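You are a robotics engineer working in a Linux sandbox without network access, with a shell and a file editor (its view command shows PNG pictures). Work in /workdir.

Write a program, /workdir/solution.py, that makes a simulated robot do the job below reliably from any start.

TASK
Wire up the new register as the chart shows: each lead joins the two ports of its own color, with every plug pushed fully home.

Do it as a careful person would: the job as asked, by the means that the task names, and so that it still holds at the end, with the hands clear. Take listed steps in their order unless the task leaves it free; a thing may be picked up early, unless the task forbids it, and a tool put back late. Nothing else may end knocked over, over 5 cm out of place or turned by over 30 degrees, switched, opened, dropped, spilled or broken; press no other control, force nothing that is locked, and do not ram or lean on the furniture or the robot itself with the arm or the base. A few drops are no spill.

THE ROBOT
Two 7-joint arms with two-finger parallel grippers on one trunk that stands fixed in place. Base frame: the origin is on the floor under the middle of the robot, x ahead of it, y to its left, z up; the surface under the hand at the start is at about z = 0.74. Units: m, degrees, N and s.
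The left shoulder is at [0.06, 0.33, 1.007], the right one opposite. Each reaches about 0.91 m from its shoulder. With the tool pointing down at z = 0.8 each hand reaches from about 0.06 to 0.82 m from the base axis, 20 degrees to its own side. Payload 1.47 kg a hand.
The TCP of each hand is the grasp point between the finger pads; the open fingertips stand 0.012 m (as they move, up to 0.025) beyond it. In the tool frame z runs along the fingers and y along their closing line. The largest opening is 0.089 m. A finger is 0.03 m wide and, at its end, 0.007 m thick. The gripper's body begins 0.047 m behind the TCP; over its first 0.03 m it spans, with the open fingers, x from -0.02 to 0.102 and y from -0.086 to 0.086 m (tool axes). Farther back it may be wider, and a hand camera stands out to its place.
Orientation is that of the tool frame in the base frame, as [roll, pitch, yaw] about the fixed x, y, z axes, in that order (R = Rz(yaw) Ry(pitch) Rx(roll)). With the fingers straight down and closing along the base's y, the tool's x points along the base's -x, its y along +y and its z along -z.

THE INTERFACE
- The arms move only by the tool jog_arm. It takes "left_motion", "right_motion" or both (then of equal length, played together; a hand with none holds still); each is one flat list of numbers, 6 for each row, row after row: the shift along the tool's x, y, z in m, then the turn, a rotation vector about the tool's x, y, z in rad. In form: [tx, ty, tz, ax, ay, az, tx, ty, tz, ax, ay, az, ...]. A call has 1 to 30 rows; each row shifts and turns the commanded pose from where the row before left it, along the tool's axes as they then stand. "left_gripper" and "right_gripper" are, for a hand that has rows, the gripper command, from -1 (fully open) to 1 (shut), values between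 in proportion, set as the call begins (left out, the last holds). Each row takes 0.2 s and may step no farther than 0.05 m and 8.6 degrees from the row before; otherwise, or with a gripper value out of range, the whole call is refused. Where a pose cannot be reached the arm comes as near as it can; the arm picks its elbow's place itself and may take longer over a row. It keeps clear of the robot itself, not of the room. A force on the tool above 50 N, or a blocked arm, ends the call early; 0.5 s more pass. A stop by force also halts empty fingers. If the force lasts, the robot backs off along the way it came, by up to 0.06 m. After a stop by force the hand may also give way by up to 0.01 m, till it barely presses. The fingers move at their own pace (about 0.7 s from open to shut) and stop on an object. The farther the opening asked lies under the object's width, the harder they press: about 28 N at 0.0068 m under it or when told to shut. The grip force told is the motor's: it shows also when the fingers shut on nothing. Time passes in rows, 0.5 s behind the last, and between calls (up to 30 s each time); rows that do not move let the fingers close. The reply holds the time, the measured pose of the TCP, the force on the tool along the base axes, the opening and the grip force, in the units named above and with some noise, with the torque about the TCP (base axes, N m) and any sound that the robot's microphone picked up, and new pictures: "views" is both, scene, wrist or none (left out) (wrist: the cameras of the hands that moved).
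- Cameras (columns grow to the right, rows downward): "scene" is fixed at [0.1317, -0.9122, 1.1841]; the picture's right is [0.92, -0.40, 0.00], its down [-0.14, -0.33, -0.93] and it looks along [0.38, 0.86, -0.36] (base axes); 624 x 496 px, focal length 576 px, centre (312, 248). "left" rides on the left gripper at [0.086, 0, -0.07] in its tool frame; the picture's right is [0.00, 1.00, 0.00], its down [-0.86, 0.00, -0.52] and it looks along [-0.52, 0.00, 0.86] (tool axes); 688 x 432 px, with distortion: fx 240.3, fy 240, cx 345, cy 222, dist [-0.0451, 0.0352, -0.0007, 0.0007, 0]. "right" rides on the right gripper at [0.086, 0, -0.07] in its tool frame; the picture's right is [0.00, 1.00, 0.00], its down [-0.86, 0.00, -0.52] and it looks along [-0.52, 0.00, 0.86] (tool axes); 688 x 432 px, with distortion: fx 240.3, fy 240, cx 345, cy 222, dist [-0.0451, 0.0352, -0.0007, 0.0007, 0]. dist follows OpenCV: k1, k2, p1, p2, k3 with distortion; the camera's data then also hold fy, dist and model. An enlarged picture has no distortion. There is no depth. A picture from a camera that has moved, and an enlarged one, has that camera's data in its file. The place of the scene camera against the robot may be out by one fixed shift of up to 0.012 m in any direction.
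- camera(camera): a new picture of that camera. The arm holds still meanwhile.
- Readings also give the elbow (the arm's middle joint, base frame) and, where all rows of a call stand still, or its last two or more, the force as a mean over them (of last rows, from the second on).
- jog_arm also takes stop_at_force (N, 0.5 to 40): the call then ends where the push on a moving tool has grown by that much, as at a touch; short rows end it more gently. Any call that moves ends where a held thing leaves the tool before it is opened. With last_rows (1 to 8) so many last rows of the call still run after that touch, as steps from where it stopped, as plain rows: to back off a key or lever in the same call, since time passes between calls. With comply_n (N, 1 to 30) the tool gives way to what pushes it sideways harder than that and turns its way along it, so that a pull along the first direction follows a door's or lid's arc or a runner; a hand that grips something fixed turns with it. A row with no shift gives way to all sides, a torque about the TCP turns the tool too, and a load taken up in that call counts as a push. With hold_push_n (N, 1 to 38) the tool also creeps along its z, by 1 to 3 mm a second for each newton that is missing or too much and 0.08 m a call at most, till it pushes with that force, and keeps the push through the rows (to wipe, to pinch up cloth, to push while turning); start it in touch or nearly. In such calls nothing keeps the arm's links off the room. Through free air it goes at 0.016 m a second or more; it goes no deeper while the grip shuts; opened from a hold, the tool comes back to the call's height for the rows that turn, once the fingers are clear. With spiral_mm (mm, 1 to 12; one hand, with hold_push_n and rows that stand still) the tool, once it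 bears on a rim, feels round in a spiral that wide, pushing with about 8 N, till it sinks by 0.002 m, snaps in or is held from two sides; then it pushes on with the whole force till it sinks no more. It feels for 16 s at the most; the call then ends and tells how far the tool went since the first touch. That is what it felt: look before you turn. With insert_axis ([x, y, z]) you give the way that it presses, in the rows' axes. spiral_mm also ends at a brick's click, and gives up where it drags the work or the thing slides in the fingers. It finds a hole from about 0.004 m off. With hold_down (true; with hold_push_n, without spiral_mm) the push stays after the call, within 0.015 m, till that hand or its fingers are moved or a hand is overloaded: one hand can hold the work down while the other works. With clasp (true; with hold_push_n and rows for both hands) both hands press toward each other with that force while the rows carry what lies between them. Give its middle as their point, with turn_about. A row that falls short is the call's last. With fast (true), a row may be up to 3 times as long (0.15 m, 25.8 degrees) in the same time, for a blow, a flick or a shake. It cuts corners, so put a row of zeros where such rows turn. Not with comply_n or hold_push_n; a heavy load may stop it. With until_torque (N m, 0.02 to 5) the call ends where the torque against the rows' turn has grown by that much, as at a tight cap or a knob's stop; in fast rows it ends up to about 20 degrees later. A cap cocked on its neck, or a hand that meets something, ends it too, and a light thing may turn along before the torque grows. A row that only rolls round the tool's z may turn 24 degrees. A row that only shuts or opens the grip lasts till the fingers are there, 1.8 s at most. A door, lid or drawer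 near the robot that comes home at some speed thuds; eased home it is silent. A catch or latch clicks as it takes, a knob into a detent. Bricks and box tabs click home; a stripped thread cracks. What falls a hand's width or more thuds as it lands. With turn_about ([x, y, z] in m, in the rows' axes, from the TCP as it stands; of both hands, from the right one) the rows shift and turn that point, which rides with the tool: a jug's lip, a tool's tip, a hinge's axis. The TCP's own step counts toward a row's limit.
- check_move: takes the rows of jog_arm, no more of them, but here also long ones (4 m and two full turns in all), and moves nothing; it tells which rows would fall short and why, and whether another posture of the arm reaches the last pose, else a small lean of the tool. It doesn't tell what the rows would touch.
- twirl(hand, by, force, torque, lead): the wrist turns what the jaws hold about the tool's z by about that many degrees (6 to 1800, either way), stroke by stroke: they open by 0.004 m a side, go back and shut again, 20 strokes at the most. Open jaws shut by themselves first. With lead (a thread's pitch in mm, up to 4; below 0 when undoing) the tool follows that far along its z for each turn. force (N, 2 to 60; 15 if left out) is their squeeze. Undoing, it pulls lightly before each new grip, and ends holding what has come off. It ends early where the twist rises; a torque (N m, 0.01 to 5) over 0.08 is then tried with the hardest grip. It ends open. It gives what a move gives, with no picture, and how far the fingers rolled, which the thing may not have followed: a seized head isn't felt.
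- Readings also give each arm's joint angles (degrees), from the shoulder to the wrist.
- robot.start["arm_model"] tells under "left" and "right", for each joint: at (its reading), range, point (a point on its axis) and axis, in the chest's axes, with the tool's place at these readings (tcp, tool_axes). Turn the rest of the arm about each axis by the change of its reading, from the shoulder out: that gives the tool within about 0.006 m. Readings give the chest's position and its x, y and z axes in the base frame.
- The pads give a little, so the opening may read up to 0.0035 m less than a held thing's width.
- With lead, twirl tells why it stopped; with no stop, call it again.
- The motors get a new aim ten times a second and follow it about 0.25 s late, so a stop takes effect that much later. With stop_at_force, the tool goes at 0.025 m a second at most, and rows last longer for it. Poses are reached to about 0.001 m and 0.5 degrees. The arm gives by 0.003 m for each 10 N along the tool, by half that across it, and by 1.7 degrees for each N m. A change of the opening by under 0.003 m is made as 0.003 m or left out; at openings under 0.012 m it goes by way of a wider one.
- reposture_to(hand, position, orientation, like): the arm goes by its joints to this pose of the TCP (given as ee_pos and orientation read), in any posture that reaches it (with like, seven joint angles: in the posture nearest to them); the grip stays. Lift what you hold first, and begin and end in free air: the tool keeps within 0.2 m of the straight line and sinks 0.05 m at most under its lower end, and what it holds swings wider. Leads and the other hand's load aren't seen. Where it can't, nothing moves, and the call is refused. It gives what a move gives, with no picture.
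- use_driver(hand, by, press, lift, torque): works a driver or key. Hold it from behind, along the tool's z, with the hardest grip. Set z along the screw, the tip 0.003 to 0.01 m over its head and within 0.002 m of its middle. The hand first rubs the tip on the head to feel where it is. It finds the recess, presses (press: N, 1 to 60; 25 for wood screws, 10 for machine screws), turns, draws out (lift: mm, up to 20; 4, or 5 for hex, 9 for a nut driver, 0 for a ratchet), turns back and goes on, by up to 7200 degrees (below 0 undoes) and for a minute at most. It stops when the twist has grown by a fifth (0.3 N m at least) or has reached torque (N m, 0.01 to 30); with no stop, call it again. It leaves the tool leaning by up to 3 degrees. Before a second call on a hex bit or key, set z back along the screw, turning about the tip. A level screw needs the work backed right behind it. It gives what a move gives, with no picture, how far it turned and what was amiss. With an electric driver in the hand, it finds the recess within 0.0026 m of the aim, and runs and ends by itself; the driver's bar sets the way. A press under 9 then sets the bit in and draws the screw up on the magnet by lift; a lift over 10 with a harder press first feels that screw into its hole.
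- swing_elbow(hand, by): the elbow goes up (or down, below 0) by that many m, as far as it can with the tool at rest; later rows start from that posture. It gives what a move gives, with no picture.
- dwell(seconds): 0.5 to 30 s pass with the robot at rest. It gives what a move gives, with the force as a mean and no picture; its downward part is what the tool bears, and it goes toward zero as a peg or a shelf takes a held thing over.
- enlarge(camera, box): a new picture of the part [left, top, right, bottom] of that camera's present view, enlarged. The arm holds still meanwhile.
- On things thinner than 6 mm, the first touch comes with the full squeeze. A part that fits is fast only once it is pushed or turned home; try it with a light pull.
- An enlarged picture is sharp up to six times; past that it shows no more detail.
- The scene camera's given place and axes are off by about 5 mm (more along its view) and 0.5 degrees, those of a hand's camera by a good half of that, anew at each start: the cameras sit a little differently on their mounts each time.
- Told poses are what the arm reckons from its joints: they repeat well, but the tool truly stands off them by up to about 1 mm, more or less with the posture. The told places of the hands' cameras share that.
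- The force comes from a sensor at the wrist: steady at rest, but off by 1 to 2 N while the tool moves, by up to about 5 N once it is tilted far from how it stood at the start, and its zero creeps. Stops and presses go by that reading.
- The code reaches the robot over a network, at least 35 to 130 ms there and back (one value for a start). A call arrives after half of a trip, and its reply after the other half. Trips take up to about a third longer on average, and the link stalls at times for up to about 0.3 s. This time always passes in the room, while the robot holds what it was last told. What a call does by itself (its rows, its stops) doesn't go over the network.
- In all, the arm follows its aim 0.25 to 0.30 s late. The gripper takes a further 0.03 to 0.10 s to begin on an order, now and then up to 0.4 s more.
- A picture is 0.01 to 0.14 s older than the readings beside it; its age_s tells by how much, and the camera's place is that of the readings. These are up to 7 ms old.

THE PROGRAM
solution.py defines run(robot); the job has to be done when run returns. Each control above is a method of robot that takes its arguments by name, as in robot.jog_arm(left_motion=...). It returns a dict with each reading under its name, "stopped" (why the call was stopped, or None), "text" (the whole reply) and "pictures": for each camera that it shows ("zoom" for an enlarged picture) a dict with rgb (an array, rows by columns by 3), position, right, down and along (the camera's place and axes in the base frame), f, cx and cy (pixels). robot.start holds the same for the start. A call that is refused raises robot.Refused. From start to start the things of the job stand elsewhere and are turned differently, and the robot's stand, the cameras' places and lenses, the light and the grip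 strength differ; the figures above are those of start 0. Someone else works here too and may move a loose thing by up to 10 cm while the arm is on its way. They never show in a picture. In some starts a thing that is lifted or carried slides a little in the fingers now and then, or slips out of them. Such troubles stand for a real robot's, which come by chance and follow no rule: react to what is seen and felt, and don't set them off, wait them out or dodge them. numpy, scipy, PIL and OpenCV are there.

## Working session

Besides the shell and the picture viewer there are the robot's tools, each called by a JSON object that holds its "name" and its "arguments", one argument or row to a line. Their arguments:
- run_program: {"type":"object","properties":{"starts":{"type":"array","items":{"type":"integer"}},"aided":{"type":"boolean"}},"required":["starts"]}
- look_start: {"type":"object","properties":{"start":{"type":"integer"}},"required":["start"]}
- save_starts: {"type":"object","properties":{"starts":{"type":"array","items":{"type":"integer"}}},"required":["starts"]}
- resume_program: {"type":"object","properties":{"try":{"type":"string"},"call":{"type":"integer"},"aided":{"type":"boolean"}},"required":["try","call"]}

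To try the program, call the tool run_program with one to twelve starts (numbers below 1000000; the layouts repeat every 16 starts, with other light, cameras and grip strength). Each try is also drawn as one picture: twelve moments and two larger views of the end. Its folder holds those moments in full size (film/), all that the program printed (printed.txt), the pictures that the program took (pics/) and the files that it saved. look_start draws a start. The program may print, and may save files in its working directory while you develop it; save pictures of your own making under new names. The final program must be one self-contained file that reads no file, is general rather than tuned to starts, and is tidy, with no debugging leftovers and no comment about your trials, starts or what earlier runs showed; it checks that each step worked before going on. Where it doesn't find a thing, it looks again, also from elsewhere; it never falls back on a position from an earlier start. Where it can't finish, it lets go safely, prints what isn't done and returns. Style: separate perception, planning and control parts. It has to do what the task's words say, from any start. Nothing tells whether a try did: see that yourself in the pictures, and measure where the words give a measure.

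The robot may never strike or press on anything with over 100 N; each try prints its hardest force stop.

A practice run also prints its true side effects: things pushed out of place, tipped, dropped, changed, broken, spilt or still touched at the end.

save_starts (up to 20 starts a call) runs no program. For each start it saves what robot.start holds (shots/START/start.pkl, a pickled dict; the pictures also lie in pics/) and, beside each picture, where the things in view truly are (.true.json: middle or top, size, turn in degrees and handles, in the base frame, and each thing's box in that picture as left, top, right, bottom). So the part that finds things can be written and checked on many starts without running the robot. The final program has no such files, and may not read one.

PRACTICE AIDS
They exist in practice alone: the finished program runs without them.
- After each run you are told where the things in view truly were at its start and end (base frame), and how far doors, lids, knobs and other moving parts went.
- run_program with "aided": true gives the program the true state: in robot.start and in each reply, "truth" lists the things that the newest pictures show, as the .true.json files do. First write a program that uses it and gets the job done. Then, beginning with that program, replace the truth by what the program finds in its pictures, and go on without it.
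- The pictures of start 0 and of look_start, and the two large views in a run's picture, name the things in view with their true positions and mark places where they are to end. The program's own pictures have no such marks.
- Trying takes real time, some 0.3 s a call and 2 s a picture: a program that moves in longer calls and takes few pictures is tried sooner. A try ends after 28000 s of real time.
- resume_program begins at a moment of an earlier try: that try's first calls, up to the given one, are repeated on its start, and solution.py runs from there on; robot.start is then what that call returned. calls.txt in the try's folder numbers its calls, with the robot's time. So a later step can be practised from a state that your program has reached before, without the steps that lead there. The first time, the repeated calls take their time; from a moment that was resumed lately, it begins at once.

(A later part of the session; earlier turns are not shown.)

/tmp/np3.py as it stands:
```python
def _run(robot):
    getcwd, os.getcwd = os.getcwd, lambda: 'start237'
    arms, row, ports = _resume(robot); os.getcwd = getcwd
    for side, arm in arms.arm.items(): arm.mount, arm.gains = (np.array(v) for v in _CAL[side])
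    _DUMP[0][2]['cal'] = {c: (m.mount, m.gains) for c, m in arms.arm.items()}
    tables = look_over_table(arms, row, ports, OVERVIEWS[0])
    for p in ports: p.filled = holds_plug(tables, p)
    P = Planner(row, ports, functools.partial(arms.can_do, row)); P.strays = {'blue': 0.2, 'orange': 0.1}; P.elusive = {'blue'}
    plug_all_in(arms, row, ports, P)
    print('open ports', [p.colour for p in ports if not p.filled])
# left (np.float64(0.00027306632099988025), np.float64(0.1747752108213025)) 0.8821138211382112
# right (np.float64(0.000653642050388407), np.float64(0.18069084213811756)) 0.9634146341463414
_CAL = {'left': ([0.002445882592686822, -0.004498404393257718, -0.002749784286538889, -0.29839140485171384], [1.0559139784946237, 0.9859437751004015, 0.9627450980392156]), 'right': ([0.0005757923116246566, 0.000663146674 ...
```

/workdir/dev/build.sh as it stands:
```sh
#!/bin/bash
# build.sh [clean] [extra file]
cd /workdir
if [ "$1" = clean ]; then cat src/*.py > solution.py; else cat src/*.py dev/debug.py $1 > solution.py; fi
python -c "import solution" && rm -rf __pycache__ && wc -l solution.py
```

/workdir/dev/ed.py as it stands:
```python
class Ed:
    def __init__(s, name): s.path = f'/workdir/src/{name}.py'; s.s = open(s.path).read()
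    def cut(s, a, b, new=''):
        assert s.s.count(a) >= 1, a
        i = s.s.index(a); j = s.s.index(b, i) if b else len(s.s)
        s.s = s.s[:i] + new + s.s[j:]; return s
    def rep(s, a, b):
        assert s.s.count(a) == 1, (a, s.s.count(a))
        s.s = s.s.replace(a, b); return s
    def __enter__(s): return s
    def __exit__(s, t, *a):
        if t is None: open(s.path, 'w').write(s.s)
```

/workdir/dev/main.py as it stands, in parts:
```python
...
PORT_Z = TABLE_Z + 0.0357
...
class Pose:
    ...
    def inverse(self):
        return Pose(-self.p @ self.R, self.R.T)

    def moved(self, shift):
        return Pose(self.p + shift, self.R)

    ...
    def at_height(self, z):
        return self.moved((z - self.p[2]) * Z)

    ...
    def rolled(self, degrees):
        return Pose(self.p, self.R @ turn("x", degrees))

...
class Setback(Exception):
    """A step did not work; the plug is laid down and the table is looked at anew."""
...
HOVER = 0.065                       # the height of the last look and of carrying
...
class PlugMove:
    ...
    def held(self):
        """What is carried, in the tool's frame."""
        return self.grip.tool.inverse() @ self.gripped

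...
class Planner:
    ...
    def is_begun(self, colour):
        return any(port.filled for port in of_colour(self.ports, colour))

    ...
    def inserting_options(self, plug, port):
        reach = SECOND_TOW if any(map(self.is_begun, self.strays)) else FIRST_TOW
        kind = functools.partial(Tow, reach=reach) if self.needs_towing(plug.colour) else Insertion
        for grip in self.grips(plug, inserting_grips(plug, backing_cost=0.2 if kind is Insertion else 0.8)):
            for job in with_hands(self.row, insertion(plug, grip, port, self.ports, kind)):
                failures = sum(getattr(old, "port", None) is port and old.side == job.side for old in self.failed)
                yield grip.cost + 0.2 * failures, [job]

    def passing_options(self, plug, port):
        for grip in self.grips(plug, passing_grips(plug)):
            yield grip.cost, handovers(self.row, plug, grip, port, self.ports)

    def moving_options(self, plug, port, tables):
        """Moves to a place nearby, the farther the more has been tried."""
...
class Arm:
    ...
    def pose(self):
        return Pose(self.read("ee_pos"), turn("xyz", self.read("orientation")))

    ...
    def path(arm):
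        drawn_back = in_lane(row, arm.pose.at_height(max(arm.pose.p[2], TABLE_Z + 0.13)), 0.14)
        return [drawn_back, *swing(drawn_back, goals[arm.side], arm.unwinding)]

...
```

```bash
cd /workdir && sed -n 486,535p src/40_plan.py; sed -n 612,751p src/40_plan.py
```

```text
def loop_depth(anchor, place):
    """How far from the devices a lead can reach that has one plug in this port and the other one at this place."""
    x, y, _ = anchor.pose.local(place)
    return (np.sqrt(max((LEAD_LENGTH + 2 * HALF_BODY) ** 2 - y ** 2, 0)) - x) / 2


def turn_into(port, ports, pose):
    """The turn that lines a plug up with its port and leaves the lead in a plain loop."""
    bias = 45 * port_side(port, ports)
    return -(wrap(pose.yaw - port.pose.yaw - bias) + bias)


def insertion(plug, grip, port, ports, kind=Insertion):
    """A lead's first plug goes low round the bend, and its second one as high as the cable lets it."""
    job = kind(plug, grip, plug.pose, port.seat, turn_into(port, ports, plug.pose), port=port)
    anchor = mate_of(port, ports)
    if not anchor.filled:
        return replace(job, pivot=bend_of(plug) if len(plug.cable) > 30 else None)
    span = max(np.linalg.norm(place - anchor.pose.p) for place in (plug.pose.p, port.pose.ahead(-LANE).p))
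    height = np.sqrt(max((0.8 * LEAD_LENGTH) ** 2 - span ** 2, 0))
    return replace(job, rise=np.clip(height, HOVER, HIGH_CARRY) - HOVER)


def handovers(row, plug, grip, port, ports):
    """The ways to pass a plug on, near the inner one of its lead's ports. The other hand takes its rear half."""
    inner = min(of_colour(ports, port.colour), key=lambda own: outwardness(row, own))
    for depth, across in ((0.11, 0), (0.13, 0.06), (0.13, -0.06)):
        meeting = inner.pose @ Pose(np.array([-depth, across, HOVER]))
        flat = Plug(plug.colour, meeting.at_height(TABLE_Z + SHAPES[plug.colour].height / 2))
        rear_grip = Grip(flat.pose.ahead(-0.013), flat.section[0], tilt=13, rise=-0.004, spare=grip.spare)
        for onward in with_hands(row, Insertion(flat, rear_grip, flat.pose, port.seat, 0, port=port)):
            side, turned = other_side(onward.side), turn_into(port, ports, plug.pose)
            giving = Handover(plug, grip, plug.pose, meeting.rolled(-45 * OUTWARD[side]), turned, onward=onward)
            yield from (replace(job, cost=(job.cost + onward.cost) / 2 + abs(across))
                        for job in with_hands(row, giving) if job.side == side)


def pressings(row, port):
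    """The ways to take a plug that is in its port by its rear half, the easiest first."""
    grip = Grip(port.seat.ahead(-0.014), SHAPES[port.colour].width, tilt=5, rise=PORT_Z - TABLE_Z - 0.008)
    return list(with_hands(row, Insertion(Plug(port.colour, port.seat), grip, port.seat, port.seat, 0, port=port)))


def cable_course(plug, port, ports):
    """Points along the line on which a lead will roughly lie once this plug is in its port."""
    anchor = mate_of(port, ports)
    corners = [port.pose.p, port.pose.ahead(-0.07).p, bend_of(plug)]
    if anchor.filled:
        half_span = np.linalg.norm(port.pose.p - anchor.pose.p) / 2

    Jobs are offered as options (cost, jobs), to which each job adds its own cost. The cheapest possible one is done.
    """

    MOVING_COST = 1.3

    def __init__(self, row, ports, is_possible):
        self.row, self.ports, self.is_possible = row, ports, is_possible
        self.jobs_tried, self.failed = 0, []
        self.on_their_sides = {}  # by colour, the place of a plug that was felt to lie on its side
        self.elusive = set()  # the colours of plugs that were not where the overview put them
        self.strays = {}  # for each stray lead's colour, how far to the side of the robot it first lay
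        self.detours, self.setbacks_in_a_row = Counter(), Counter()

    def note(self, job, setback):
        colour = job.plug.colour
        self.jobs_tried += 1
        self.setbacks_in_a_row[colour] = self.setbacks_in_a_row[colour] + 1 if setback else 0
        job = replace(job, plug=replace(job.plug, table=None))
        if setback:
            self.failed.append(job)
        elif job.ends_in_port:
            self.elusive.discard(colour)
        if isinstance(setback, NotThere) and not SHAPES[colour].is_round:
            self.elusive.add(colour)
        if isinstance(setback, LiesOtherwise):
            self.on_their_sides[colour] = None if job.plug.on_side else job.plug.pose.p
        elif setback or not job.ends_in_port:
            self.detours[colour] += 1

    def is_begun(self, colour):
        return any(port.filled for port in of_colour(self.ports, colour))

    def is_on_side(self, plug):
        """Whether a plug was felt to lie on its side, and has stayed put or still looks so."""
        place = self.on_their_sides.get(plug.colour)
        return place is not None and bool(plug.on_side or np.linalg.norm(place - plug.pose.p) < 0.02)

    def needs_towing(self, colour):
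        return colour in self.strays and not self.is_begun(colour)

    def port_for(self, plug):
        """The outer one of a lead's ports comes first, so that the middle of the table stays open."""
        free = [port for port in of_colour(self.ports, plug.colour) if not port.filled]
        return max(free, key=lambda port: outwardness(self.row, port))

    def grips(self, plug, grips):
        """The usable grips, each of which costs more the more often it has failed."""
        return [replace(grip, cost=grip.cost + 1.2 * sum(old.grip.is_near(grip) for old in self.failed) ** 1.5)
                for grip in (usable_aloft if plug.is_aloft else usable)(self.row, plug, grips)]

    def inserting_options(self, plug, port):
        reach = SECOND_TOW if any(map(self.is_begun, self.strays)) else FIRST_TOW
        kind = functools.partial(Tow, reach=reach) if self.needs_towing(plug.colour) else Insertion
        for grip in self.grips(plug, inserting_grips(plug, backing_cost=0.2 if kind is Insertion else 0.8)):
            for job in with_hands(self.row, insertion(plug, grip, port, self.ports, kind)):
                failures = sum(getattr(old, "port", None) is port and old.side == job.side for old in self.failed)
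                yield grip.cost + 0.2 * failures, [job]

    def passing_options(self, plug, port):
        for grip in self.grips(plug, passing_grips(plug)):
            yield grip.cost, handovers(self.row, plug, grip, port, self.ports)

    def moving_options(self, plug, port, tables):
        """Moves to a place nearby, the farther the more has been tried."""
        @functools.cache
        def places():
            nearby = nearby_places(self.row, plug, port, self.ports, 0.03 * min(self.detours[plug.colour], 4))
            ranked = resting_places(self.row, plug, port, self.ports, tables, nearby)[:12]
            return list(itertools.islice((place for place in ranked if self.is_possible(place[0])), 3))

        def jobs(grip):
            for number, (following, turned) in enumerate(places()):
                for job in with_hands(self.row, PlugMove(plug, grip, plug.pose, following.start, turned)):
                    if has_slack(job, mate_of(port, self.ports)):
                        yield replace(job, cost=0.3 * job.cost + 0.2 * number)

        return [(self.MOVING_COST + grip.cost, jobs(grip)) for grip in self.grips(plug, moving_grips(self.row, plug))]

    def hauling_options(self, plug, port):
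        for grip in self.grips(plug, moving_grips(self.row, plug)):
            _, y, height = self.row.local(grip.spot.p)
            toward = self.row.local(mate_of(port, self.ports).pose.p)[1] - y
            for share in (0.5, 0.2, 0.8):
                target = Pose(self.row.apply([-0.13, y + share * toward, height]), grip.spot.R)
                yield grip.cost, with_hands(self.row, Haul(plug, grip, grip.spot, target, 0))

    def order_cost(self, plug, port, plugs):
        """What speaks against taking this plug next.

        A lead with one plug in cannot slide off the table, so first plugs go first. Stray leads come next, the one
        farther from the robot first, while the way along the devices is still open. The second plugs follow, from the
        back to the front, before those at the back are boxed in.
        """
        cost = 0.4 * self.detours[plug.colour] + self.setbacks_in_a_row[plug.colour]
        if not self.is_begun(plug.colour):
            cost += 1.5 * (end_side(plug, plugs) != port_side(port, self.ports))
        if self.needs_towing(plug.colour):
            return cost + (10 if self.strays[plug.colour] == max(self.strays.values()) else 14)
        if plug.colour in self.strays:
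            return cost + 6
        course, depth = cable_course(plug, port, self.ports), -self.row.local(plug.pose.p)[0]
        cost += 2 * sum(crowding(other.pose.p, course) for other in plugs
                        if other.colour != plug.colour and other.colour not in self.strays)
        cost += min(100 * covered_length(plug), 1)
        return cost + (20 + 8 * depth - 3 * (depth < 0.06) if self.is_begun(plug.colour) else -3 * depth)

    def options(self, plug, plugs, tables, aloft):
        plug.on_side = self.is_on_side(plug)
        port = self.port_for(plug)
        if plug.is_hidden and not is_over_table(self.row, plug.pose.ahead(0.03).p):
            options = self.hauling_options(plug, port)
        else:
            options = [*self.moving_options(plug, port, tables), *self.inserting_options(aloft or plug, port),
                       *self.passing_options(aloft or plug, port)]
        order_cost = self.order_cost(plug, port, plugs)
        return [(order_cost + cost, jobs) for cost, jobs in options]

    def cheapest(self, options):
        """The cheapest job that is possible. Of those that are much alike, only a few are tried."""
        numbers, tried = itertools.count(), Counter()
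        heap = sorted((cost, next(numbers), jobs) for cost, jobs in options)
        while heap:
            cost, _, entry = heapq.heappop(heap)
            if not isinstance(entry, PlugMove):
                for job in entry:
                    heapq.heappush(heap, (cost + job.cost, next(numbers), job))
                continue
            kind = entry.plug.colour, entry.side, entry.reaching_turn > 0, *np.round(entry.target.p / 0.05)
            tried[kind] += 1
            if tried[kind] <= 2 and self.is_possible(entry):
                return entry
        return None

    def choose(self, plugs, tables, aloft):
        """The next job, or None. `aloft` gives, for some of the plugs, how they are held off the table."""
        for plug in plugs:
            if not self.is_begun(plug.colour) and lies_astray(self.row, plug, self.ports):
                self.strays.setdefault(plug.colour, abs(plug.pose.p[1]))
        return self.cheapest(option for plug in plugs for option in self.options(plug, plugs, tables, aloft.get(plug)))
```

```bash
cd /workdir && grep -c "held back on the way" runs/0{6,7}*/printed.txt | grep -v ":0"; ls -d runs/0{6,7}* | wc -l; for f in $(grep -l "held back on the way" runs/0{6,7}*/log.txt); do echo $f; grep -v "^   #" $f | grep -E "choose_job|do_job" | grep -B1 "held back on the way" | grep choose | cut -c12-140; done
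```

```text
runs/062_start209/printed.txt:3
runs/062_start225/printed.txt:1
runs/062_start228/printed.txt:1
runs/062_start235/printed.txt:1
runs/062_start236/printed.txt:1
runs/062_start237/printed.txt:4
runs/064_start245/printed.txt:1
runs/064_start246/printed.txt:1
runs/064_start250/printed.txt:1
runs/065_start246/printed.txt:1
runs/073_start1009/printed.txt:1
runs/073_start1013/printed.txt:1
runs/073_start1014/printed.txt:3
runs/074_start1017/printed.txt:1
runs/074_start1018/printed.txt:1
runs/074_start1021/printed.txt:1
runs/077_start1021/printed.txt:2
51
runs/062_start209/log.txt
 right blue[438.0, -187.0]h-67 body[437.0, -183.0] s0 t5 e20 c1.60 -> Insertion [583.0, -31.0]h-0 turns 113 67 cost 0.11 (1.5s)
 right green[557.0, -192.0]h79 CABLE[530.0, -378.0] s0 t0 rev e0 c1.28 -> PlugMove [509.0, -222.0]h-0 turns 76 -79 cost 0.02 (0.6
 right white[416.0, 71.0]h-94 body[417.0, 76.0] s0 t5 e-20 c0.64 -> Insertion [583.0, 12.0]h-0 turns 86 94 cost 0.09 (0.5s)
runs/062_start225/log.txt
 right green[546.0, -190.0]h63 CABLE[476.0, -331.0] s0 t0 rev e0 c1.08 -> PlugMove [510.0, 20.0]h38 turns 61 -25 cost 0.02 (1.1s)
runs/062_start228/log.txt
 left orange[527.0, -13.0]h-77 CABLE[516.0, 36.0] s0 t0 rev e0 c0.44 -> PlugMove [459.0, -103.0]h-77 turns -76 0 cost 0.02 (1.6s)
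runs/062_start235/log.txt
 right orange[364.0, -136.0]h45 CABLE[276.0, -264.0] s0 t0 rev e0 c1.08 -> PlugMove [410.0, -46.0]h45 turns 65 -0 cost 0.02 (1.2s
runs/062_start236/log.txt
 left green[436.0, 55.0]h75 body[434.0, 50.0] s0 t5 e0 c0.00 -> Insertion [534.0, -122.0]h-0 turns -105 -75 cost 0.17 (0.8s)
runs/062_start237/log.txt
 left blue[464.0, -97.0]h-59 body[459.0, -97.0] ENDS s0 t8 e30 c1.85 -> PlugMove [360.0, 23.0]h-35 turns -180 23 cost 0.05 (1.7s)
 right blue[418.0, -118.0]h-24 body[413.0, -116.0] s0 t5 e80 c1.40 -> Insertion [534.0, 67.0]h0 turns 156 24 cost 0.16 (0.9s)
 right blue[392.0, -51.0]h-134 body[395.0, -47.0] s0 t5 e0 c0.43 -> Insertion [534.0, 67.0]h0 turns 46 134 cost 0.05 (1.8s)
 right blue[405.0, -20.0]h-113 body[407.0, -16.0] s0 t5 e20 c0.44 -> Insertion [534.0, 67.0]h0 turns 67 113 cost 0.07 (1.4s)
runs/064_start245/log.txt
 right orange[502.0, 6.0]h-114 body[504.0, 11.0] s0 t5 e60 c1.04 -> Tow [583.0, -416.0]h-0 turns 66 114 cost 0.25 (1.3s)
runs/064_start246/log.txt
 right white[532.0, 106.0]h-71 body[530.0, 110.0] s0 t5 e-20 c0.64 -> Insertion [684.0, 60.0]h0 turns 109 71 cost 0.65 (0.9s)
runs/064_start250/log.txt
 right orange[576.0, -62.0]h-83 body[576.0, -57.0] s0 t5 e0 c0.00 -> Tow [635.0, -516.0]h0 turns 97 83 cost 0.41 (1.1s)
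runs/065_start246/log.txt
 right white[532.0, 105.0]h-72 body[530.0, 110.0] s0 t5 e-20 c0.64 -> Insertion [684.0, 60.0]h0 turns 108 72 cost 0.65 (2.1s)
runs/077_start1021/log.txt
 left blue[385.0, -28.0]h-48SIDE body[399.0, -43.0] s0 t0 rev e0 c0.20 -> Handover [440.0, 67.0]h0 turns -48 48 cost 0.11 (0.3s)
 left blue[398.0, 20.0]h22 body[393.0, 19.0] s0 t5 e0 c0.30 -> Insertion [534.0, 67.0]h0 turns -160 -22 cost 0.16 (0.1s)
```

```bash
cd /workdir && python - <<'E'
import sys; sys.path.insert(0,'dev')
from ed import Ed
with Ed('00_head') as e:
    e.rep('''class LiesOtherwise(Setback):''', '''class HeldBack(Setback):
    """A lead pulls back on the hand that carries it."""


class LiesOtherwise(Setback):''')
with Ed('40_plan') as e:
    e.rep('''    rise: float = 0.0           # of the way, over the usual height of carrying
''', '''    lift: float = HOVER         # from the grip to the usual height of carrying
    rise: float = 0.0           # of the way, over that height
''')
    e.rep('''            return [start.moved(0.003 * Z), drawn, drawn.at_height(start.p[2] + HOVER)]
        if not (self.grip.is_on_cable or self.grip.is_square):
            return [start.moved(HOVER * Z)]''', '''            return [start.moved(0.003 * Z), drawn, drawn.at_height(start.p[2] + self.lift)]
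        if not (self.grip.is_on_cable or self.grip.is_square):
            return [start.moved(self.lift * Z)]''')
    e.rep('''    def approach_path(self, row, start):''', '''    def lowered(self):
        """The same job, done so low that a lead that is hooked on another one stays slack."""
        return replace(self, lift=PORT_Z + 0.025 - min(self.start.p[2], PORT_Z), rise=0.0)

    def approach_path(self, row, start):''')
    e.rep('''    def end_pose(self, held):
        return self.target @ held.inverse()
''', '''    def lowered(self):
        return replace(super().lowered(), onward=replace(self.onward, lift=0.002))

    def end_pose(self, held):
        return self.target @ held.inverse()
''')
    e.rep('''        self.strays = {}  # for each''', '''        self.hooked = set()  # the colours of leads whose second plug is to be carried low
        self.strays = {}  # for each''')
    e.rep('''        if isinstance(setback, LiesOtherwise):
            self.on''', '''        if isinstance(setback, HeldBack) and job.ends_in_port and self.is_begun(colour):
            self.hooked ^= {colour}
        if isinstance(setback, LiesOtherwise):
            self.on''')
    e.rep('''            kind = entry.plug.colour, entry.side''', '''            if entry.plug.colour in self.hooked:
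                entry = entry.lowered()
            kind = entry.plug.colour, entry.side''')
with Ed('50_control') as e:
    e.rep('raise Setback("it was held back on the way")', 'raise HeldBack("it was held back on the way")')
E
sed -n '/^def subdivide/,/^def /p' src/*.py | head -30; python dev/res.py 062_237:221:8 /tmp/np3.py
```

```text
def subdivide(path, step, angle):
    """The path with poses put in between, none farther from the last than this step and angle."""
    poses = [path[0]]
    for start, end in zip(path, path[1:]):
        distance, degrees = start.gap_to(end)
        count = int(max(1, np.ceil(distance / step), np.ceil(degrees / angle)))
        poses += [start.toward(end, number / count) for number in range(1, count + 1)]
    return poses


@dataclass(eq=False)
class Port:
    colour: str
    pose: Pose
    filled: bool = False
    resistance: float = 30.0    # the push that it takes to slide its plug in
    is_pressed: bool = False    # its plug was pressed to the very bottom after the last tug on any lead

    @property
    def seat(self):
        """The pose of a plug that is fully home."""
        return self.pose.ahead(-HALF_BODY)


@dataclass(eq=False)
class Plug:
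    """A plug that lies on the table. `cable` follows its cable from the collar on, as far as it shows.

    Of a hidden plug only the cable shows, and its pose is a guess.
    """
2475 solution.py
```

{"name": "resume_program", "arguments": {
  "try": "074_start1021",
  "call": 571,
  "aided": true
}}

```text
start 1021: the program ran to its end; ended at 1494 s after 197 calls; force stops 0; side effects: none; picture: runs/078_start1021/film.png
truly, at the start (base frame, m): white lead middle [0.395, 0.21, 0.743]; white plug middle [0.351, 0.047, 0.746], turned 171.0 degrees; white plug middle [0.398, 0.094, 0.746], turned 171.0 degrees; blue lead middle [0.41, -0.247, 0.744]; blue plug middle [0.477, -0.094, 0.746], turned -31.0 degrees; blue plug middle [0.489, -0.159, 0.746], turned -30.0 degrees; red lead middle [0.327, 0.306, 0.743]; red plug middle [0.31, 0.138, 0.745], turned 180.0 degrees; red plug middle [0.349, 0.192, 0.745], turned 180.0 degrees; green lead middle [0.426, -0.174, 0.743]; green plug middle [0.351, -0.024, 0.745], turned 21.0 degrees; green plug middle [0.407, -0.059, 0.745], turned 22.0 degrees; orange lead middle [0.437, 0.188, 0.743]; orange plug middle [0.429, 0.02, 0.747], turned -156.0 degrees; orange plug middle [0.443, 0.085, 0.747], turned -156.0 degrees; yellow lead middle [0.262, -0.241, 0.743]
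truly, at the end (base frame, m): white lead middle [0.444, 0.26, 0.765]; white plug middle [0.534, 0.425, 0.776], turned -89.0 degrees; white plug middle [0.534, 0.11, 0.776], turned -91.0 degrees; blue lead middle [0.431, 0.169, 0.757]; blue plug middle [0.533, 0.334, 0.776], turned -88.0 degrees; blue plug middle [0.483, 0.035, 0.75], turned -82.0 degrees; red lead middle [0.411, 0.157, 0.755]; red plug middle [0.533, 0.022, 0.776], turned -91.0 degrees; red plug middle [0.533, 0.218, 0.775], turned -90.0 degrees; green lead middle [0.449, -0.05, 0.767]; green plug middle [0.532, -0.02, 0.777], turned 85.0 degrees; green plug middle [0.533, -0.204, 0.776], turned -94.0 degrees; orange lead middle [0.413, -0.168, 0.755]; orange plug middle [0.535, -0.315, 0.776], turned -90.0 degrees; orange plug middle [0.535, -0.067, 0.776], turned -89.0 degrees; yellow lead middle [0.42, -0.273, 0.756]
blue lead: it was held back on the way; looking again.
blue lead: there is no room for the fingers; looking again.
blue lead: the fingers did not get a clean hold; looking again.
blue lead: it was held back on the way; looking again.
blue lead: it is not where it seemed to lie; looking again.
blue lead: a finger came down on something; looking again.
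blue lead: it is not where it seemed to lie; looking again.
open ports ['blue']
clock 1494.0 calls 197
```

```bash
cd /workdir; grep -v "^   #" runs/078*/log.txt | grep -v look_over | cut -c1-200
```

```text
loose_plugs: blue[387.0, -33.0]h-53SIDE filled w11 w11 y11 g11 o11 y11 g11 o11 r11 r11 b11 (0.4s)
fit_body: [385.1, -27.9, 757.0] [133.9, 15.8, 131.8] miss 0.11 (3.4s)
find_plug_aloft: [385.1, -27.9, 757.0] [-43.9, -15.8, -48.2] side True truth [('blue plug', [0.385, -0.027, 0.757], -124.0, 105)] (3.8s)
choose_job: left blue[385.0, -28.0]h-48SIDE body[399.0, -43.0] s0 t0 rev e0 c0.20 -> Handover [440.0, 67.0]h0 turns -48 48 cost 0.11 (0.2s)
take_hold: entry 0 w 0.0111 z 0.7761 [-21.0, 0.0, 20.0] [180.0, 0.0, -0.0] (0.0s)
do_job: SETBACK it was held back on the way
loose_plugs: blue[408.0, 4.0]h16 filled w11 w11 y11 g11 o11 y11 g11 o11 r11 r11 b11 (0.4s)
fit_body: [408.1, 12.3, 755.3] [-43.2, 7.3, 8.0] miss 0.41 (3.4s)
find_plug_aloft: None truth [('blue plug', [0.408, 0.013, 0.759], -78.0, 96)] (3.7s)
choose_job: left blue[408.0, 4.0]h16 CABLE[374.0, 28.0] s0 t0 e0 c1.12 -> PlugMove [385.0, 34.0]h0 turns 35 -16 cost 0.01 (0.5s)
look_at_grip: blue[408.0, 4.0]h16 obs 12.42 moved [-6.4, 32.6, 0.0] [0.0, 0.0, 0.0] (0.4s)
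look_at_grip: blue[408.0, 4.0]h16 obs 14.06 moved [0.2, -1.4, 0.0] [0.0, 0.0, 0.0] (0.5s)
do_job: SETBACK there is no room for the fingers
loose_plugs: blue[408.0, 3.0]h16 filled w11 w11 y11 g11 o11 y11 g11 o11 r11 r11 b11 (0.4s)
fit_body: [407.8, 13.5, 753.8] [92.2, -9.4, -2.3] miss 0.30 (3.2s)
find_plug_aloft: None truth [('blue plug', [0.408, 0.013, 0.759], -78.0, 96)] (3.5s)
choose_job: left blue[408.0, 3.0]h16 body[403.0, 2.0] s0 t5 e40 c3.83 -> Insertion [534.0, 67.0]h0 turns -164 -16 cost 0.16 (0.2s)
look_at_grip: blue[416.0, 12.0]h7 obs 14.80 moved [10.2, 7.4, 0.0] [0.0, 0.0, -8.6] (0.6s)
look_at_grip: blue[419.0, 17.0]h7 obs 10.22 moved [3.8, 4.1, 0.0] [0.0, 0.0, -0.1] (0.6s)
take_hold: SETBACK the fingers did not get a clean hold
do_job: SETBACK the fingers did not get a clean hold
loose_plugs: blue[439.0, -3.0]h10 filled w11 w11 y11 g11 o11 y11 g11 o11 r11 r11 b11 (0.3s)
fit_body: [441.3, -10.0, 756.8] [45.9, -33.3, -16.4] miss 0.27 (3.4s)
find_plug_aloft: [441.3, -10.0, 756.8] [-44.1, -33.3, -16.4] side True truth [('blue plug', [0.442, -0.009, 0.757], -75.0, 121)] (3.8s)
choose_job: left blue[441.0, -10.0]h-16SIDE body[458.0, -15.0] s0 t0 rev e0 c0.20 -> Handover [440.0, 67.0]h0 turns -16 16 cost 0.10 (0.2s)
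take_hold: entry 0 w 0.0111 z 0.7766 [-18.0, 0.0, 18.5] [180.0, 0.0, -0.0] (0.0s)
do_job: SETBACK it was held back on the way
loose_plugs: blue[390.0, -4.0]h-9SIDE filled w11 w11 y11 g11 o11 y11 g11 o11 r11 r11 b11 (0.3s)
fit_body: [390.9, -3.6, 750.0] [137.3, -0.0, 170.7] miss 0.29 (3.2s)
find_plug_aloft: [390.9, -3.6, 750.0] [42.7, 0.0, -9.3] side False truth [('blue plug', [0.391, -0.003, 0.75], -99.0, 90)] (3.5s)
choose_job: left blue[390.0, -4.0]h-9 CABLE[340.0, 38.0] s0 t0 e0 c0.52 -> PlugMove [360.0, 56.0]h-9 turns 88 0 cost 0.03 (0.4s)
look_at_grip: SETBACK it is not where it seemed to lie
do_job: SETBACK it is not where it seemed to lie
loose_plugs: blue[390.0, -4.0]h-9SIDE filled w11 w11 y11 g11 o11 y11 g11 o11 r11 r11 b11 (0.2s)
fit_body: [391.0, -3.6, 749.4] [38.2, 0.1, -9.0] miss 0.28 (3.2s)
find_plug_aloft: [391.0, -3.6, 749.4] [38.2, 0.1, -9.0] side False truth [('blue plug', [0.391, -0.003, 0.75], -99.0, 90)] (3.5s)
choose_job: left blue[390.0, -4.0]h-9 CABLE[341.0, 26.0] s0 t0 rev e0 c0.72 -> PlugMove [460.0, 86.0]h-9 turns -76 0 cost 0.02 (0.3s)
look_at_grip: blue[390.0, -4.0]h-9 obs 0.12 moved [1.5, 1.7, 0.0] [0.0, 0.0, 0.0] (0.4s)
take_hold: SETBACK a finger came down on something
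do_job: SETBACK a finger came down on something
loose_plugs: blue[401.0, -4.0]h-3SIDE filled w11 w11 y11 g11 o11 y11 g11 o11 r11 r11 b11 (0.3s)
fit_body: [400.7, -3.3, 748.5] [26.8, 0.6, -3.0] miss 0.13 (4.0s)
find_plug_aloft: [400.7, -3.3, 748.5] [26.8, 0.6, -3.0] side False truth [('blue plug', [0.401, -0.002, 0.749], -93.0, 90)] (4.4s)
choose_job: left blue[401.0, -4.0]h-3 CABLE[356.0, 50.0] s0 t0 e0 c0.75 -> PlugMove [360.0, 56.0]h-3 turns 42 0 cost 0.01 (0.4s)
look_at_grip: SETBACK it is not where it seemed to lie
do_job: SETBACK it is not where it seemed to lie
loose_plugs: blue[401.0, -1.0]h-3 filled w11 w11 y11 g11 o11 y11 g11 o11 r11 r11 b11 (0.3s)
fit_body: [401.1, -3.7, 749.2] [27.1, -0.7, -3.1] miss 0.17 (2.7s)
find_plug_aloft: [401.1, -3.7, 749.2] [27.1, -0.7, -3.1] side False truth [('blue plug', [0.401, -0.002, 0.749], -93.0, 90)] (3.0s)
choose_job: right blue[401.0, -1.0]h-3 CABLE[389.0, 80.0] s0 t0 e0 c1.11 -> PlugMove [460.0, 89.0]h-1 turns 135 2 cost 0.10 (0.4s)
look_at_grip: blue[401.0, -1.0]h-3 obs 0.00 moved [0.7, 0.7, 0.0] [0.0, 0.0, 0.0] (0.4s)
take_hold: entry 0 w 0.0037 z 0.7652 [-65.4, -49.2, 18.0] [180.0, 0.0, 138.3] (0.0s)
do_job: OK (0.5s)
```

```bash
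cd /workdir && awk '/take_hold: entry 0 w 0.0111 z 0.7766/{c=19} c&&c--' runs/078*/log.txt | cut -c1-170 | sed 's/q\[[^]]*\]//'; python dev/al.py 078_1021:1:3:4:7
```

```text
take_hold: entry 0 w 0.0111 z 0.7766 [-18.0, 0.0, 18.5] [180.0, 0.0, -0.0] (0.0s)
   #98 t1304.8 jog1 L [453.7, 1.6, 820.3] [136.4, -33.3, -16.4] F[0.7, -0.3, -2.9] w11.1 {'stop_at_force': 6.0}  
   #99 t1310.1 jog13 L [458.2, 79.8, 853.4] [134.7, 0.1, -0.2] F[-0.3, -1.3, -1.4] w11.1  {'stop_at_force': 6.0}  
   #100 t1317.7 jog30 R [413.2, 7.6, 883.8] [142.1, 10.2, 172.0] F[0.9, -0.9, 0.7] w34.4  {'right_gripper': np.float64(0
   #101 t1318.5 jog1 R [411.7, 20.4, 889.4] [134.6, 8.8, 170.6] F[0.8, -1.0, 1.2] w34.4 {'right_gripper': np.float64(0.236)}  
   #102 t1321.1 jog2 R [423.1, 53.5, 853.4] [134.2, 9.4, 170.6] F[0.2, -1.6, 1.3] w34.4  {'stop_at_force': 4.0}  
   #103 t1326.9 jog2 R [421.8, 54.4, 853.8] [134.3, 9.5, 170.6] F[0.2, 4.6, 1.9] w18.1  {'right_gripper': 1.0}  
   #104 t1328.8 jog2 L [457.6, 78.6, 853.3] [134.7, 0.0, -0.2] F[0.4, -1.4, 0.0] w20.7  {'left_gripper': 0.535}  
   #105 t1330.8 jog1 L [457.7, 105.2, 878.3] [134.8, 0.0, -0.2] F[-0.3, 0.2, -0.5] w20.7 {'stop_at_force': 12.0}  
   #106 t1335.6 jog17 L [320.4, 498.9, 1006.3] [-179.9, 0.2, -0.1] F[-0.2, -0.3, 0.0] w20.7    
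   #107 t1336.5 jog1 R [422.4, 52.9, 855.6] [134.4, 9.4, 170.3] F[0.8, -1.6, 0.4] w18.5 {'stop_at_force': 6.0}  stopped in row 1 (right hand): the held thing left the too
   #108 t1338.9 jog2 R [391.5, 48.9, 852.5] [134.9, 9.0, 169.1] F[2.2, -3.4, 1.1] w19.6  {'stop_at_force': 6.0}  stoppe
   #109 t1340.4 jog1 R [383.5, 45.2, 851.2] [135.1, 8.8, 168.1] F[3.3, -3.5, 0.8] w20.0 {'stop_at_force': 6.0}  stopped in row 1 (right hand): the force on the tool chang
   #110 t1342.5 jog2 R [382.4, 46.5, 822.4] [135.0, 9.0, 168.6] F[1.0, -1.4, 1.0] w18.1  {'stop_at_force': 4.0}  stoppe
   #111 t1343.7 jog2 R [382.4, 46.5, 822.4] [135.0, 9.0, 168.6] F[0.8, -1.1, 0.9] w28.5  {'right_gripper': 0.369}  
   #112 t1345.7 jog1 R [373.9, 23.1, 847.5] [135.0, 9.0, 168.5] F[0.5, -1.2, 0.8] w28.5 {'stop_at_force': 12.0}  
   #113 t1353.4 jog5 R [373.8, 22.5, 1019.3] [135.0, 9.0, 168.5] F[0.8, -1.2, 0.9] w28.5  {'stop_at_force': 4.0}  
do_job: SETBACK it was held back on the way
   #114 t1360.4 jog29 L [350.8, 272.0, 1008.6] [-179.9, -16.0, 0.1] F[-0.2, 0.1, -0.2] w88.8  R [351.6, -268.2, 1009.3] [1
078_1021 1 False [408.1  12.3 755.3] [-43.   7.   8.] 0.41 [('blue plug', [0.408, 0.013, 0.759], -78.0, 96)] (3.7s) 3.7s
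078_1021 3 True [441.3 -10.  756.8] [ 46. -33. -16.] 0.27 [('blue plug', [0.442, -0.009, 0.757], -75.0, 121)] (3.8s) 3.6s
078_1021 4 True [390.9  -3.6 750. ] [43.  0. -9.] 0.29 [('blue plug', [0.391, -0.003, 0.75], -99.0, 90)] (3.5s) 3.9s
078_1021 7 True [401.1  -3.7 749.2] [27. -1. -3.] 0.17 [('blue plug', [0.401, -0.002, 0.749], -93.0, 90)] (3.0s) 4.2s
```

View /tmp/a.png

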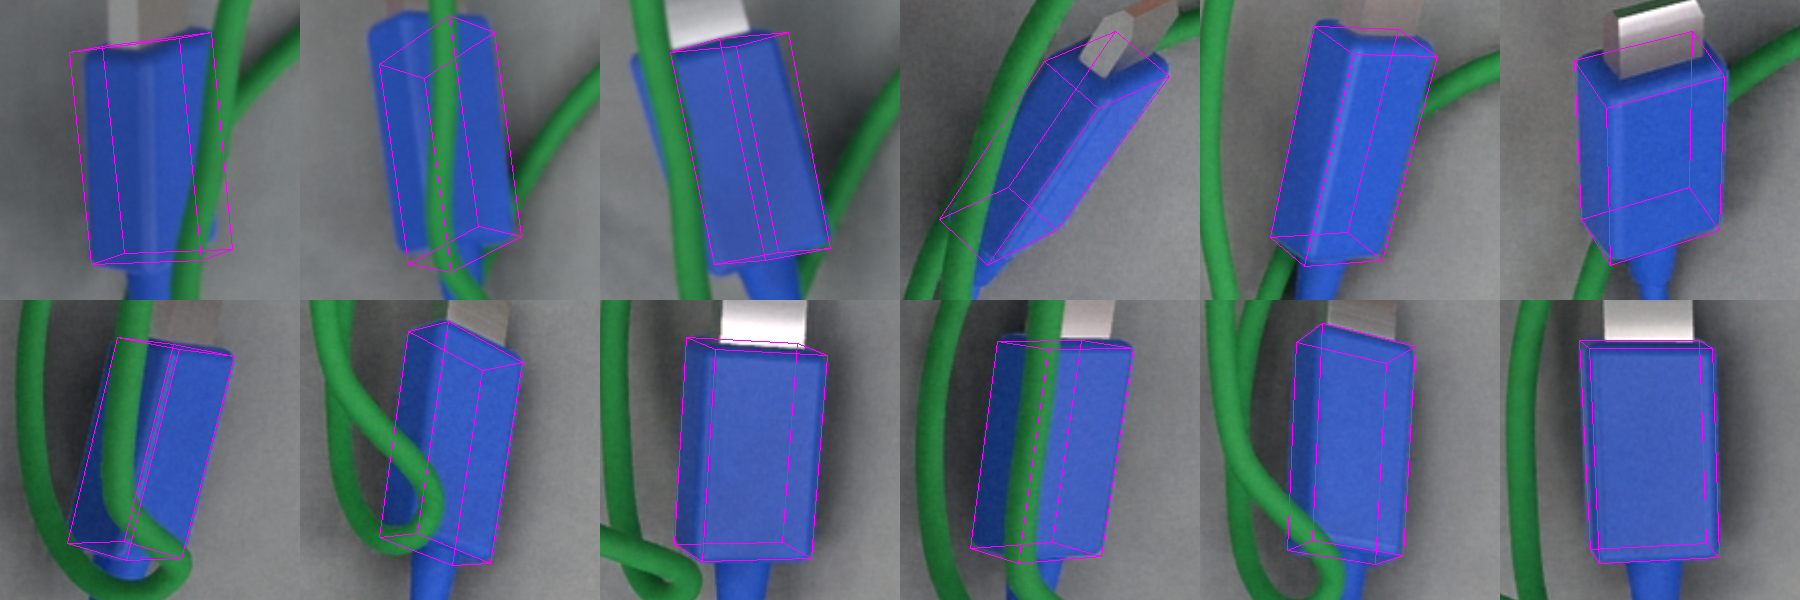

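```bash
cd /workdir && sed -n '/^def body_grip/,/^def cable_grips/p;/^def inserting_grips/,/^def cramped_grips/p;/^def has_room/,/^def skewed/p;/^def resting_on_table/,/^def protrusion/p' src/40_plan.py; sed -n '/^class Pose/,/^def subdivide/p' src/00_head.py | grep -A4 -E "def (rolled|pitch|yaw)"
```

```text
def resting_on_table(tool, opening, rise):
    """This pose, raised or lowered till the hand's lowest point is so far over the table."""
    return tool.moved((TABLE_Z + rise - tool.apply(hand_points(opening))[:, 2].min()) * Z)


def protrusion(held):
def has_room(row, grip):
    shifts = [slide + rise * Z for slide in (0, grip.slide) for rise in (0, 0.03, HOVER)]
    return all(is_clear(row, grip.tool.moved(shift), grip.opening) for shift in shifts)


def skewed(row, grip):
def body_grip(plug, **style):
    return Grip(plug.pose.ahead(-GRIP_SETBACK), SHAPES[plug.colour].width, **style)


def cable_grips(cable, index, cost):
def inserting_grips(plug, **style):
    if plug.is_hidden or plug.on_side:
        return []
    cost = 2.5 * rests_on_cable(plug)
    return [body_grip(plug, tilt=5, cost=cost, **style), body_grip(plug, tilt=13, cost=cost + 0.4, **style)]


def passing_grips(plug):
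    """Grips on the front end of a plug that lies on its side."""
    if plug.is_hidden or not plug.on_side:
        return []
    grip = Grip(plug.pose.ahead(0.021), plug.section[0], spare=1.5 * SPARE_OPENING)
    return [replace(grip, is_reversed=True), replace(grip, cost=0.2)]


def cramped_grips(row, plug):
    def rolled(self, degrees):
        return Pose(self.p, self.R @ turn("x", degrees))

    def toward(self, other, share):
        """The pose this share of the way to another."""
--
    def yaw(self):
        return azimuth(self.R[:, 0])

    @property
    def pitch(self):
        return -np.degrees(np.arcsin(self.R[2, 0]))


def subdivide(path, step, angle):
```

```bash
cd /workdir && python - <<'E'
import sys; sys.path.insert(0,'dev')
from ed import Ed
with Ed('40_plan') as e:
    e.rep('''def usable_aloft(row, plug, grips):''', '''def rolled_back(plug):
    """(cost, plug) for a plug that is held off the table, as fingers that lean as far or less would turn it."""
    roll = np.degrees(np.arctan2(*plug.pose.R[2, 1:]))
    return [(share * abs(roll) / 25, replace(plug, pose=plug.pose.rolled(-share * roll))) for share in (0, 0.2, 0.4)]


def usable_aloft(row, plug, grips):''')
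    e.rep('''            options = [*self.moving_options(plug, port, tables), *self.inserting_options(aloft or plug, port),
                       *self.passing_options(aloft or plug, port)]
''', '''            options = self.moving_options(plug, port, tables)
            for extra, taken in rolled_back(aloft) if aloft else [(0, plug)]:
                options += [(extra + cost, jobs) for offer in (self.inserting_options, self.passing_options)
                            for cost, jobs in offer(taken, port)]
''')
E
python dev/res.py 062_237:221:14 /tmp/np3.py
```

```text
2483 solution.py
```

{"name": "resume_program", "arguments": {
  "try": "074_start1021",
  "call": 571,
  "aided": true
}}

```text
start 1021: the program ran to its end; ended at 1286 s after 83 calls; force stops 0; side effects: none; picture: runs/079_start1021/film.png
truly, at the start (base frame, m): white lead middle [0.395, 0.21, 0.743]; white plug middle [0.351, 0.047, 0.746], turned 171.0 degrees; white plug middle [0.398, 0.094, 0.746], turned 171.0 degrees; blue lead middle [0.41, -0.247, 0.744]; blue plug middle [0.477, -0.094, 0.746], turned -31.0 degrees; blue plug middle [0.489, -0.159, 0.746], turned -30.0 degrees; red lead middle [0.327, 0.306, 0.743]; red plug middle [0.31, 0.138, 0.745], turned 180.0 degrees; red plug middle [0.349, 0.192, 0.745], turned 180.0 degrees; green lead middle [0.426, -0.174, 0.743]; green plug middle [0.351, -0.024, 0.745], turned 21.0 degrees; green plug middle [0.407, -0.059, 0.745], turned 22.0 degrees; orange lead middle [0.437, 0.188, 0.743]; orange plug middle [0.429, 0.02, 0.747], turned -156.0 degrees; orange plug middle [0.443, 0.085, 0.747], turned -156.0 degrees; yellow lead middle [0.262, -0.241, 0.743]
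truly, at the end (base frame, m): white lead middle [0.445, 0.259, 0.765]; white plug middle [0.534, 0.425, 0.776], turned -89.0 degrees; white plug middle [0.534, 0.11, 0.776], turned -90.0 degrees; blue lead middle [0.434, 0.173, 0.762]; blue plug middle [0.533, 0.334, 0.776], turned -88.0 degrees; blue plug middle [0.533, 0.066, 0.776], turned -90.0 degrees; red lead middle [0.415, 0.159, 0.754]; red plug middle [0.533, 0.022, 0.776], turned -90.0 degrees; red plug middle [0.533, 0.218, 0.775], turned -90.0 degrees; green lead middle [0.486, -0.031, 0.768]; green plug middle [0.532, -0.02, 0.776], turned 86.0 degrees; green plug middle [0.533, -0.204, 0.776], turned -94.0 degrees; orange lead middle [0.413, -0.168, 0.755]; orange plug middle [0.535, -0.315, 0.776], turned -90.0 degrees; orange plug middle [0.535, -0.066, 0.776], turned -90.0 degrees; yellow lead middle [0.42, -0.272, 0.756]
blue lead: it was held back on the way; looking again.
open ports []
clock 1285.7 calls 83
```

```bash
cd /workdir; grep -v "^   #" runs/079*/log.txt | grep -v -E "look_over|loose_pl|fit_body" | cut -c1-170
```

```text
find_plug_aloft: [385.0, -27.9, 756.9] [-43.3, -15.7, -48.2] side True truth [('blue plug', [0.385, -0.027, 0.757], -124.0, 105)] (3.9s)
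choose_job: left blue[385.0, -28.0]h-48SIDE body[398.0, -43.0] s0 t0 rev e0 c0.20 -> Handover [440.0, 67.0]h0 turns -48 48 cost 0.11 (0.1s)
take_hold: entry 0 w 0.0111 z 0.7767 [-21.0, 0.0, 20.5] [180.0, 0.0, -0.0] (0.0s)
do_job: SETBACK it was held back on the way
find_plug_aloft: [397.4, 21.1, 769.2] [21.9, -37.1, 24.3] side False truth [('blue plug', [0.398, 0.021, 0.769], -51.0, 124)] (4.1s)
choose_job: left blue[397.0, 21.0]h24 body[394.0, 19.0] s0 t5 e0 c0.30 -> Insertion [534.0, 67.0]h0 turns -158 -24 cost 0.16 (0.3s)
measure_held_plug: [-1.7, 0.2, 1.6] [-0.0, 6.3, 0.0] (0.4s)
held_truth: [([0.397, 0.021, 0.769], 124, [0.748, 0.79])]
take_hold: entry 0 w 0.0181 z 0.7814 [-4.8, -0.0, 22.2] [-180.0, -5.0, -180.0] (0.5s)
measure_held_plug: [-1.2, 0.1, 0.0] [0.0, -0.2, 0.0] (0.5s)
held_truth: [([0.496, 0.066, 0.775], 89, [0.769, 0.781])]
measure_port: [1.3, 0.1, 0.0] [0.0, 0.0, 0.0] at [550.8, 66.8, 775.7] [0.0, 0.0, 0.0] (0.1s)
press_to_bottom: True blue left res 13 moved -0.2
push_home: 13.099279595727335 blue tip [6.5, -0.4, 0.6] (0.1s)
do_job: OK (1.3s)
```

```bash
cd /workdir && cat /tmp/x.py && dev/build.sh /tmp/x.py && rm -rf old/src_v20 && cp -r src old/src_v20 && ls runs | sed 's/.*start//' | sort -un | awk '$1%16==13' | tr '\n' ' '
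```

```text
MOST_JOBS = 40
2454 solution.py
13 29 45 61 77 93 109 125 141 157 173 189 205 221 237 1021 
```

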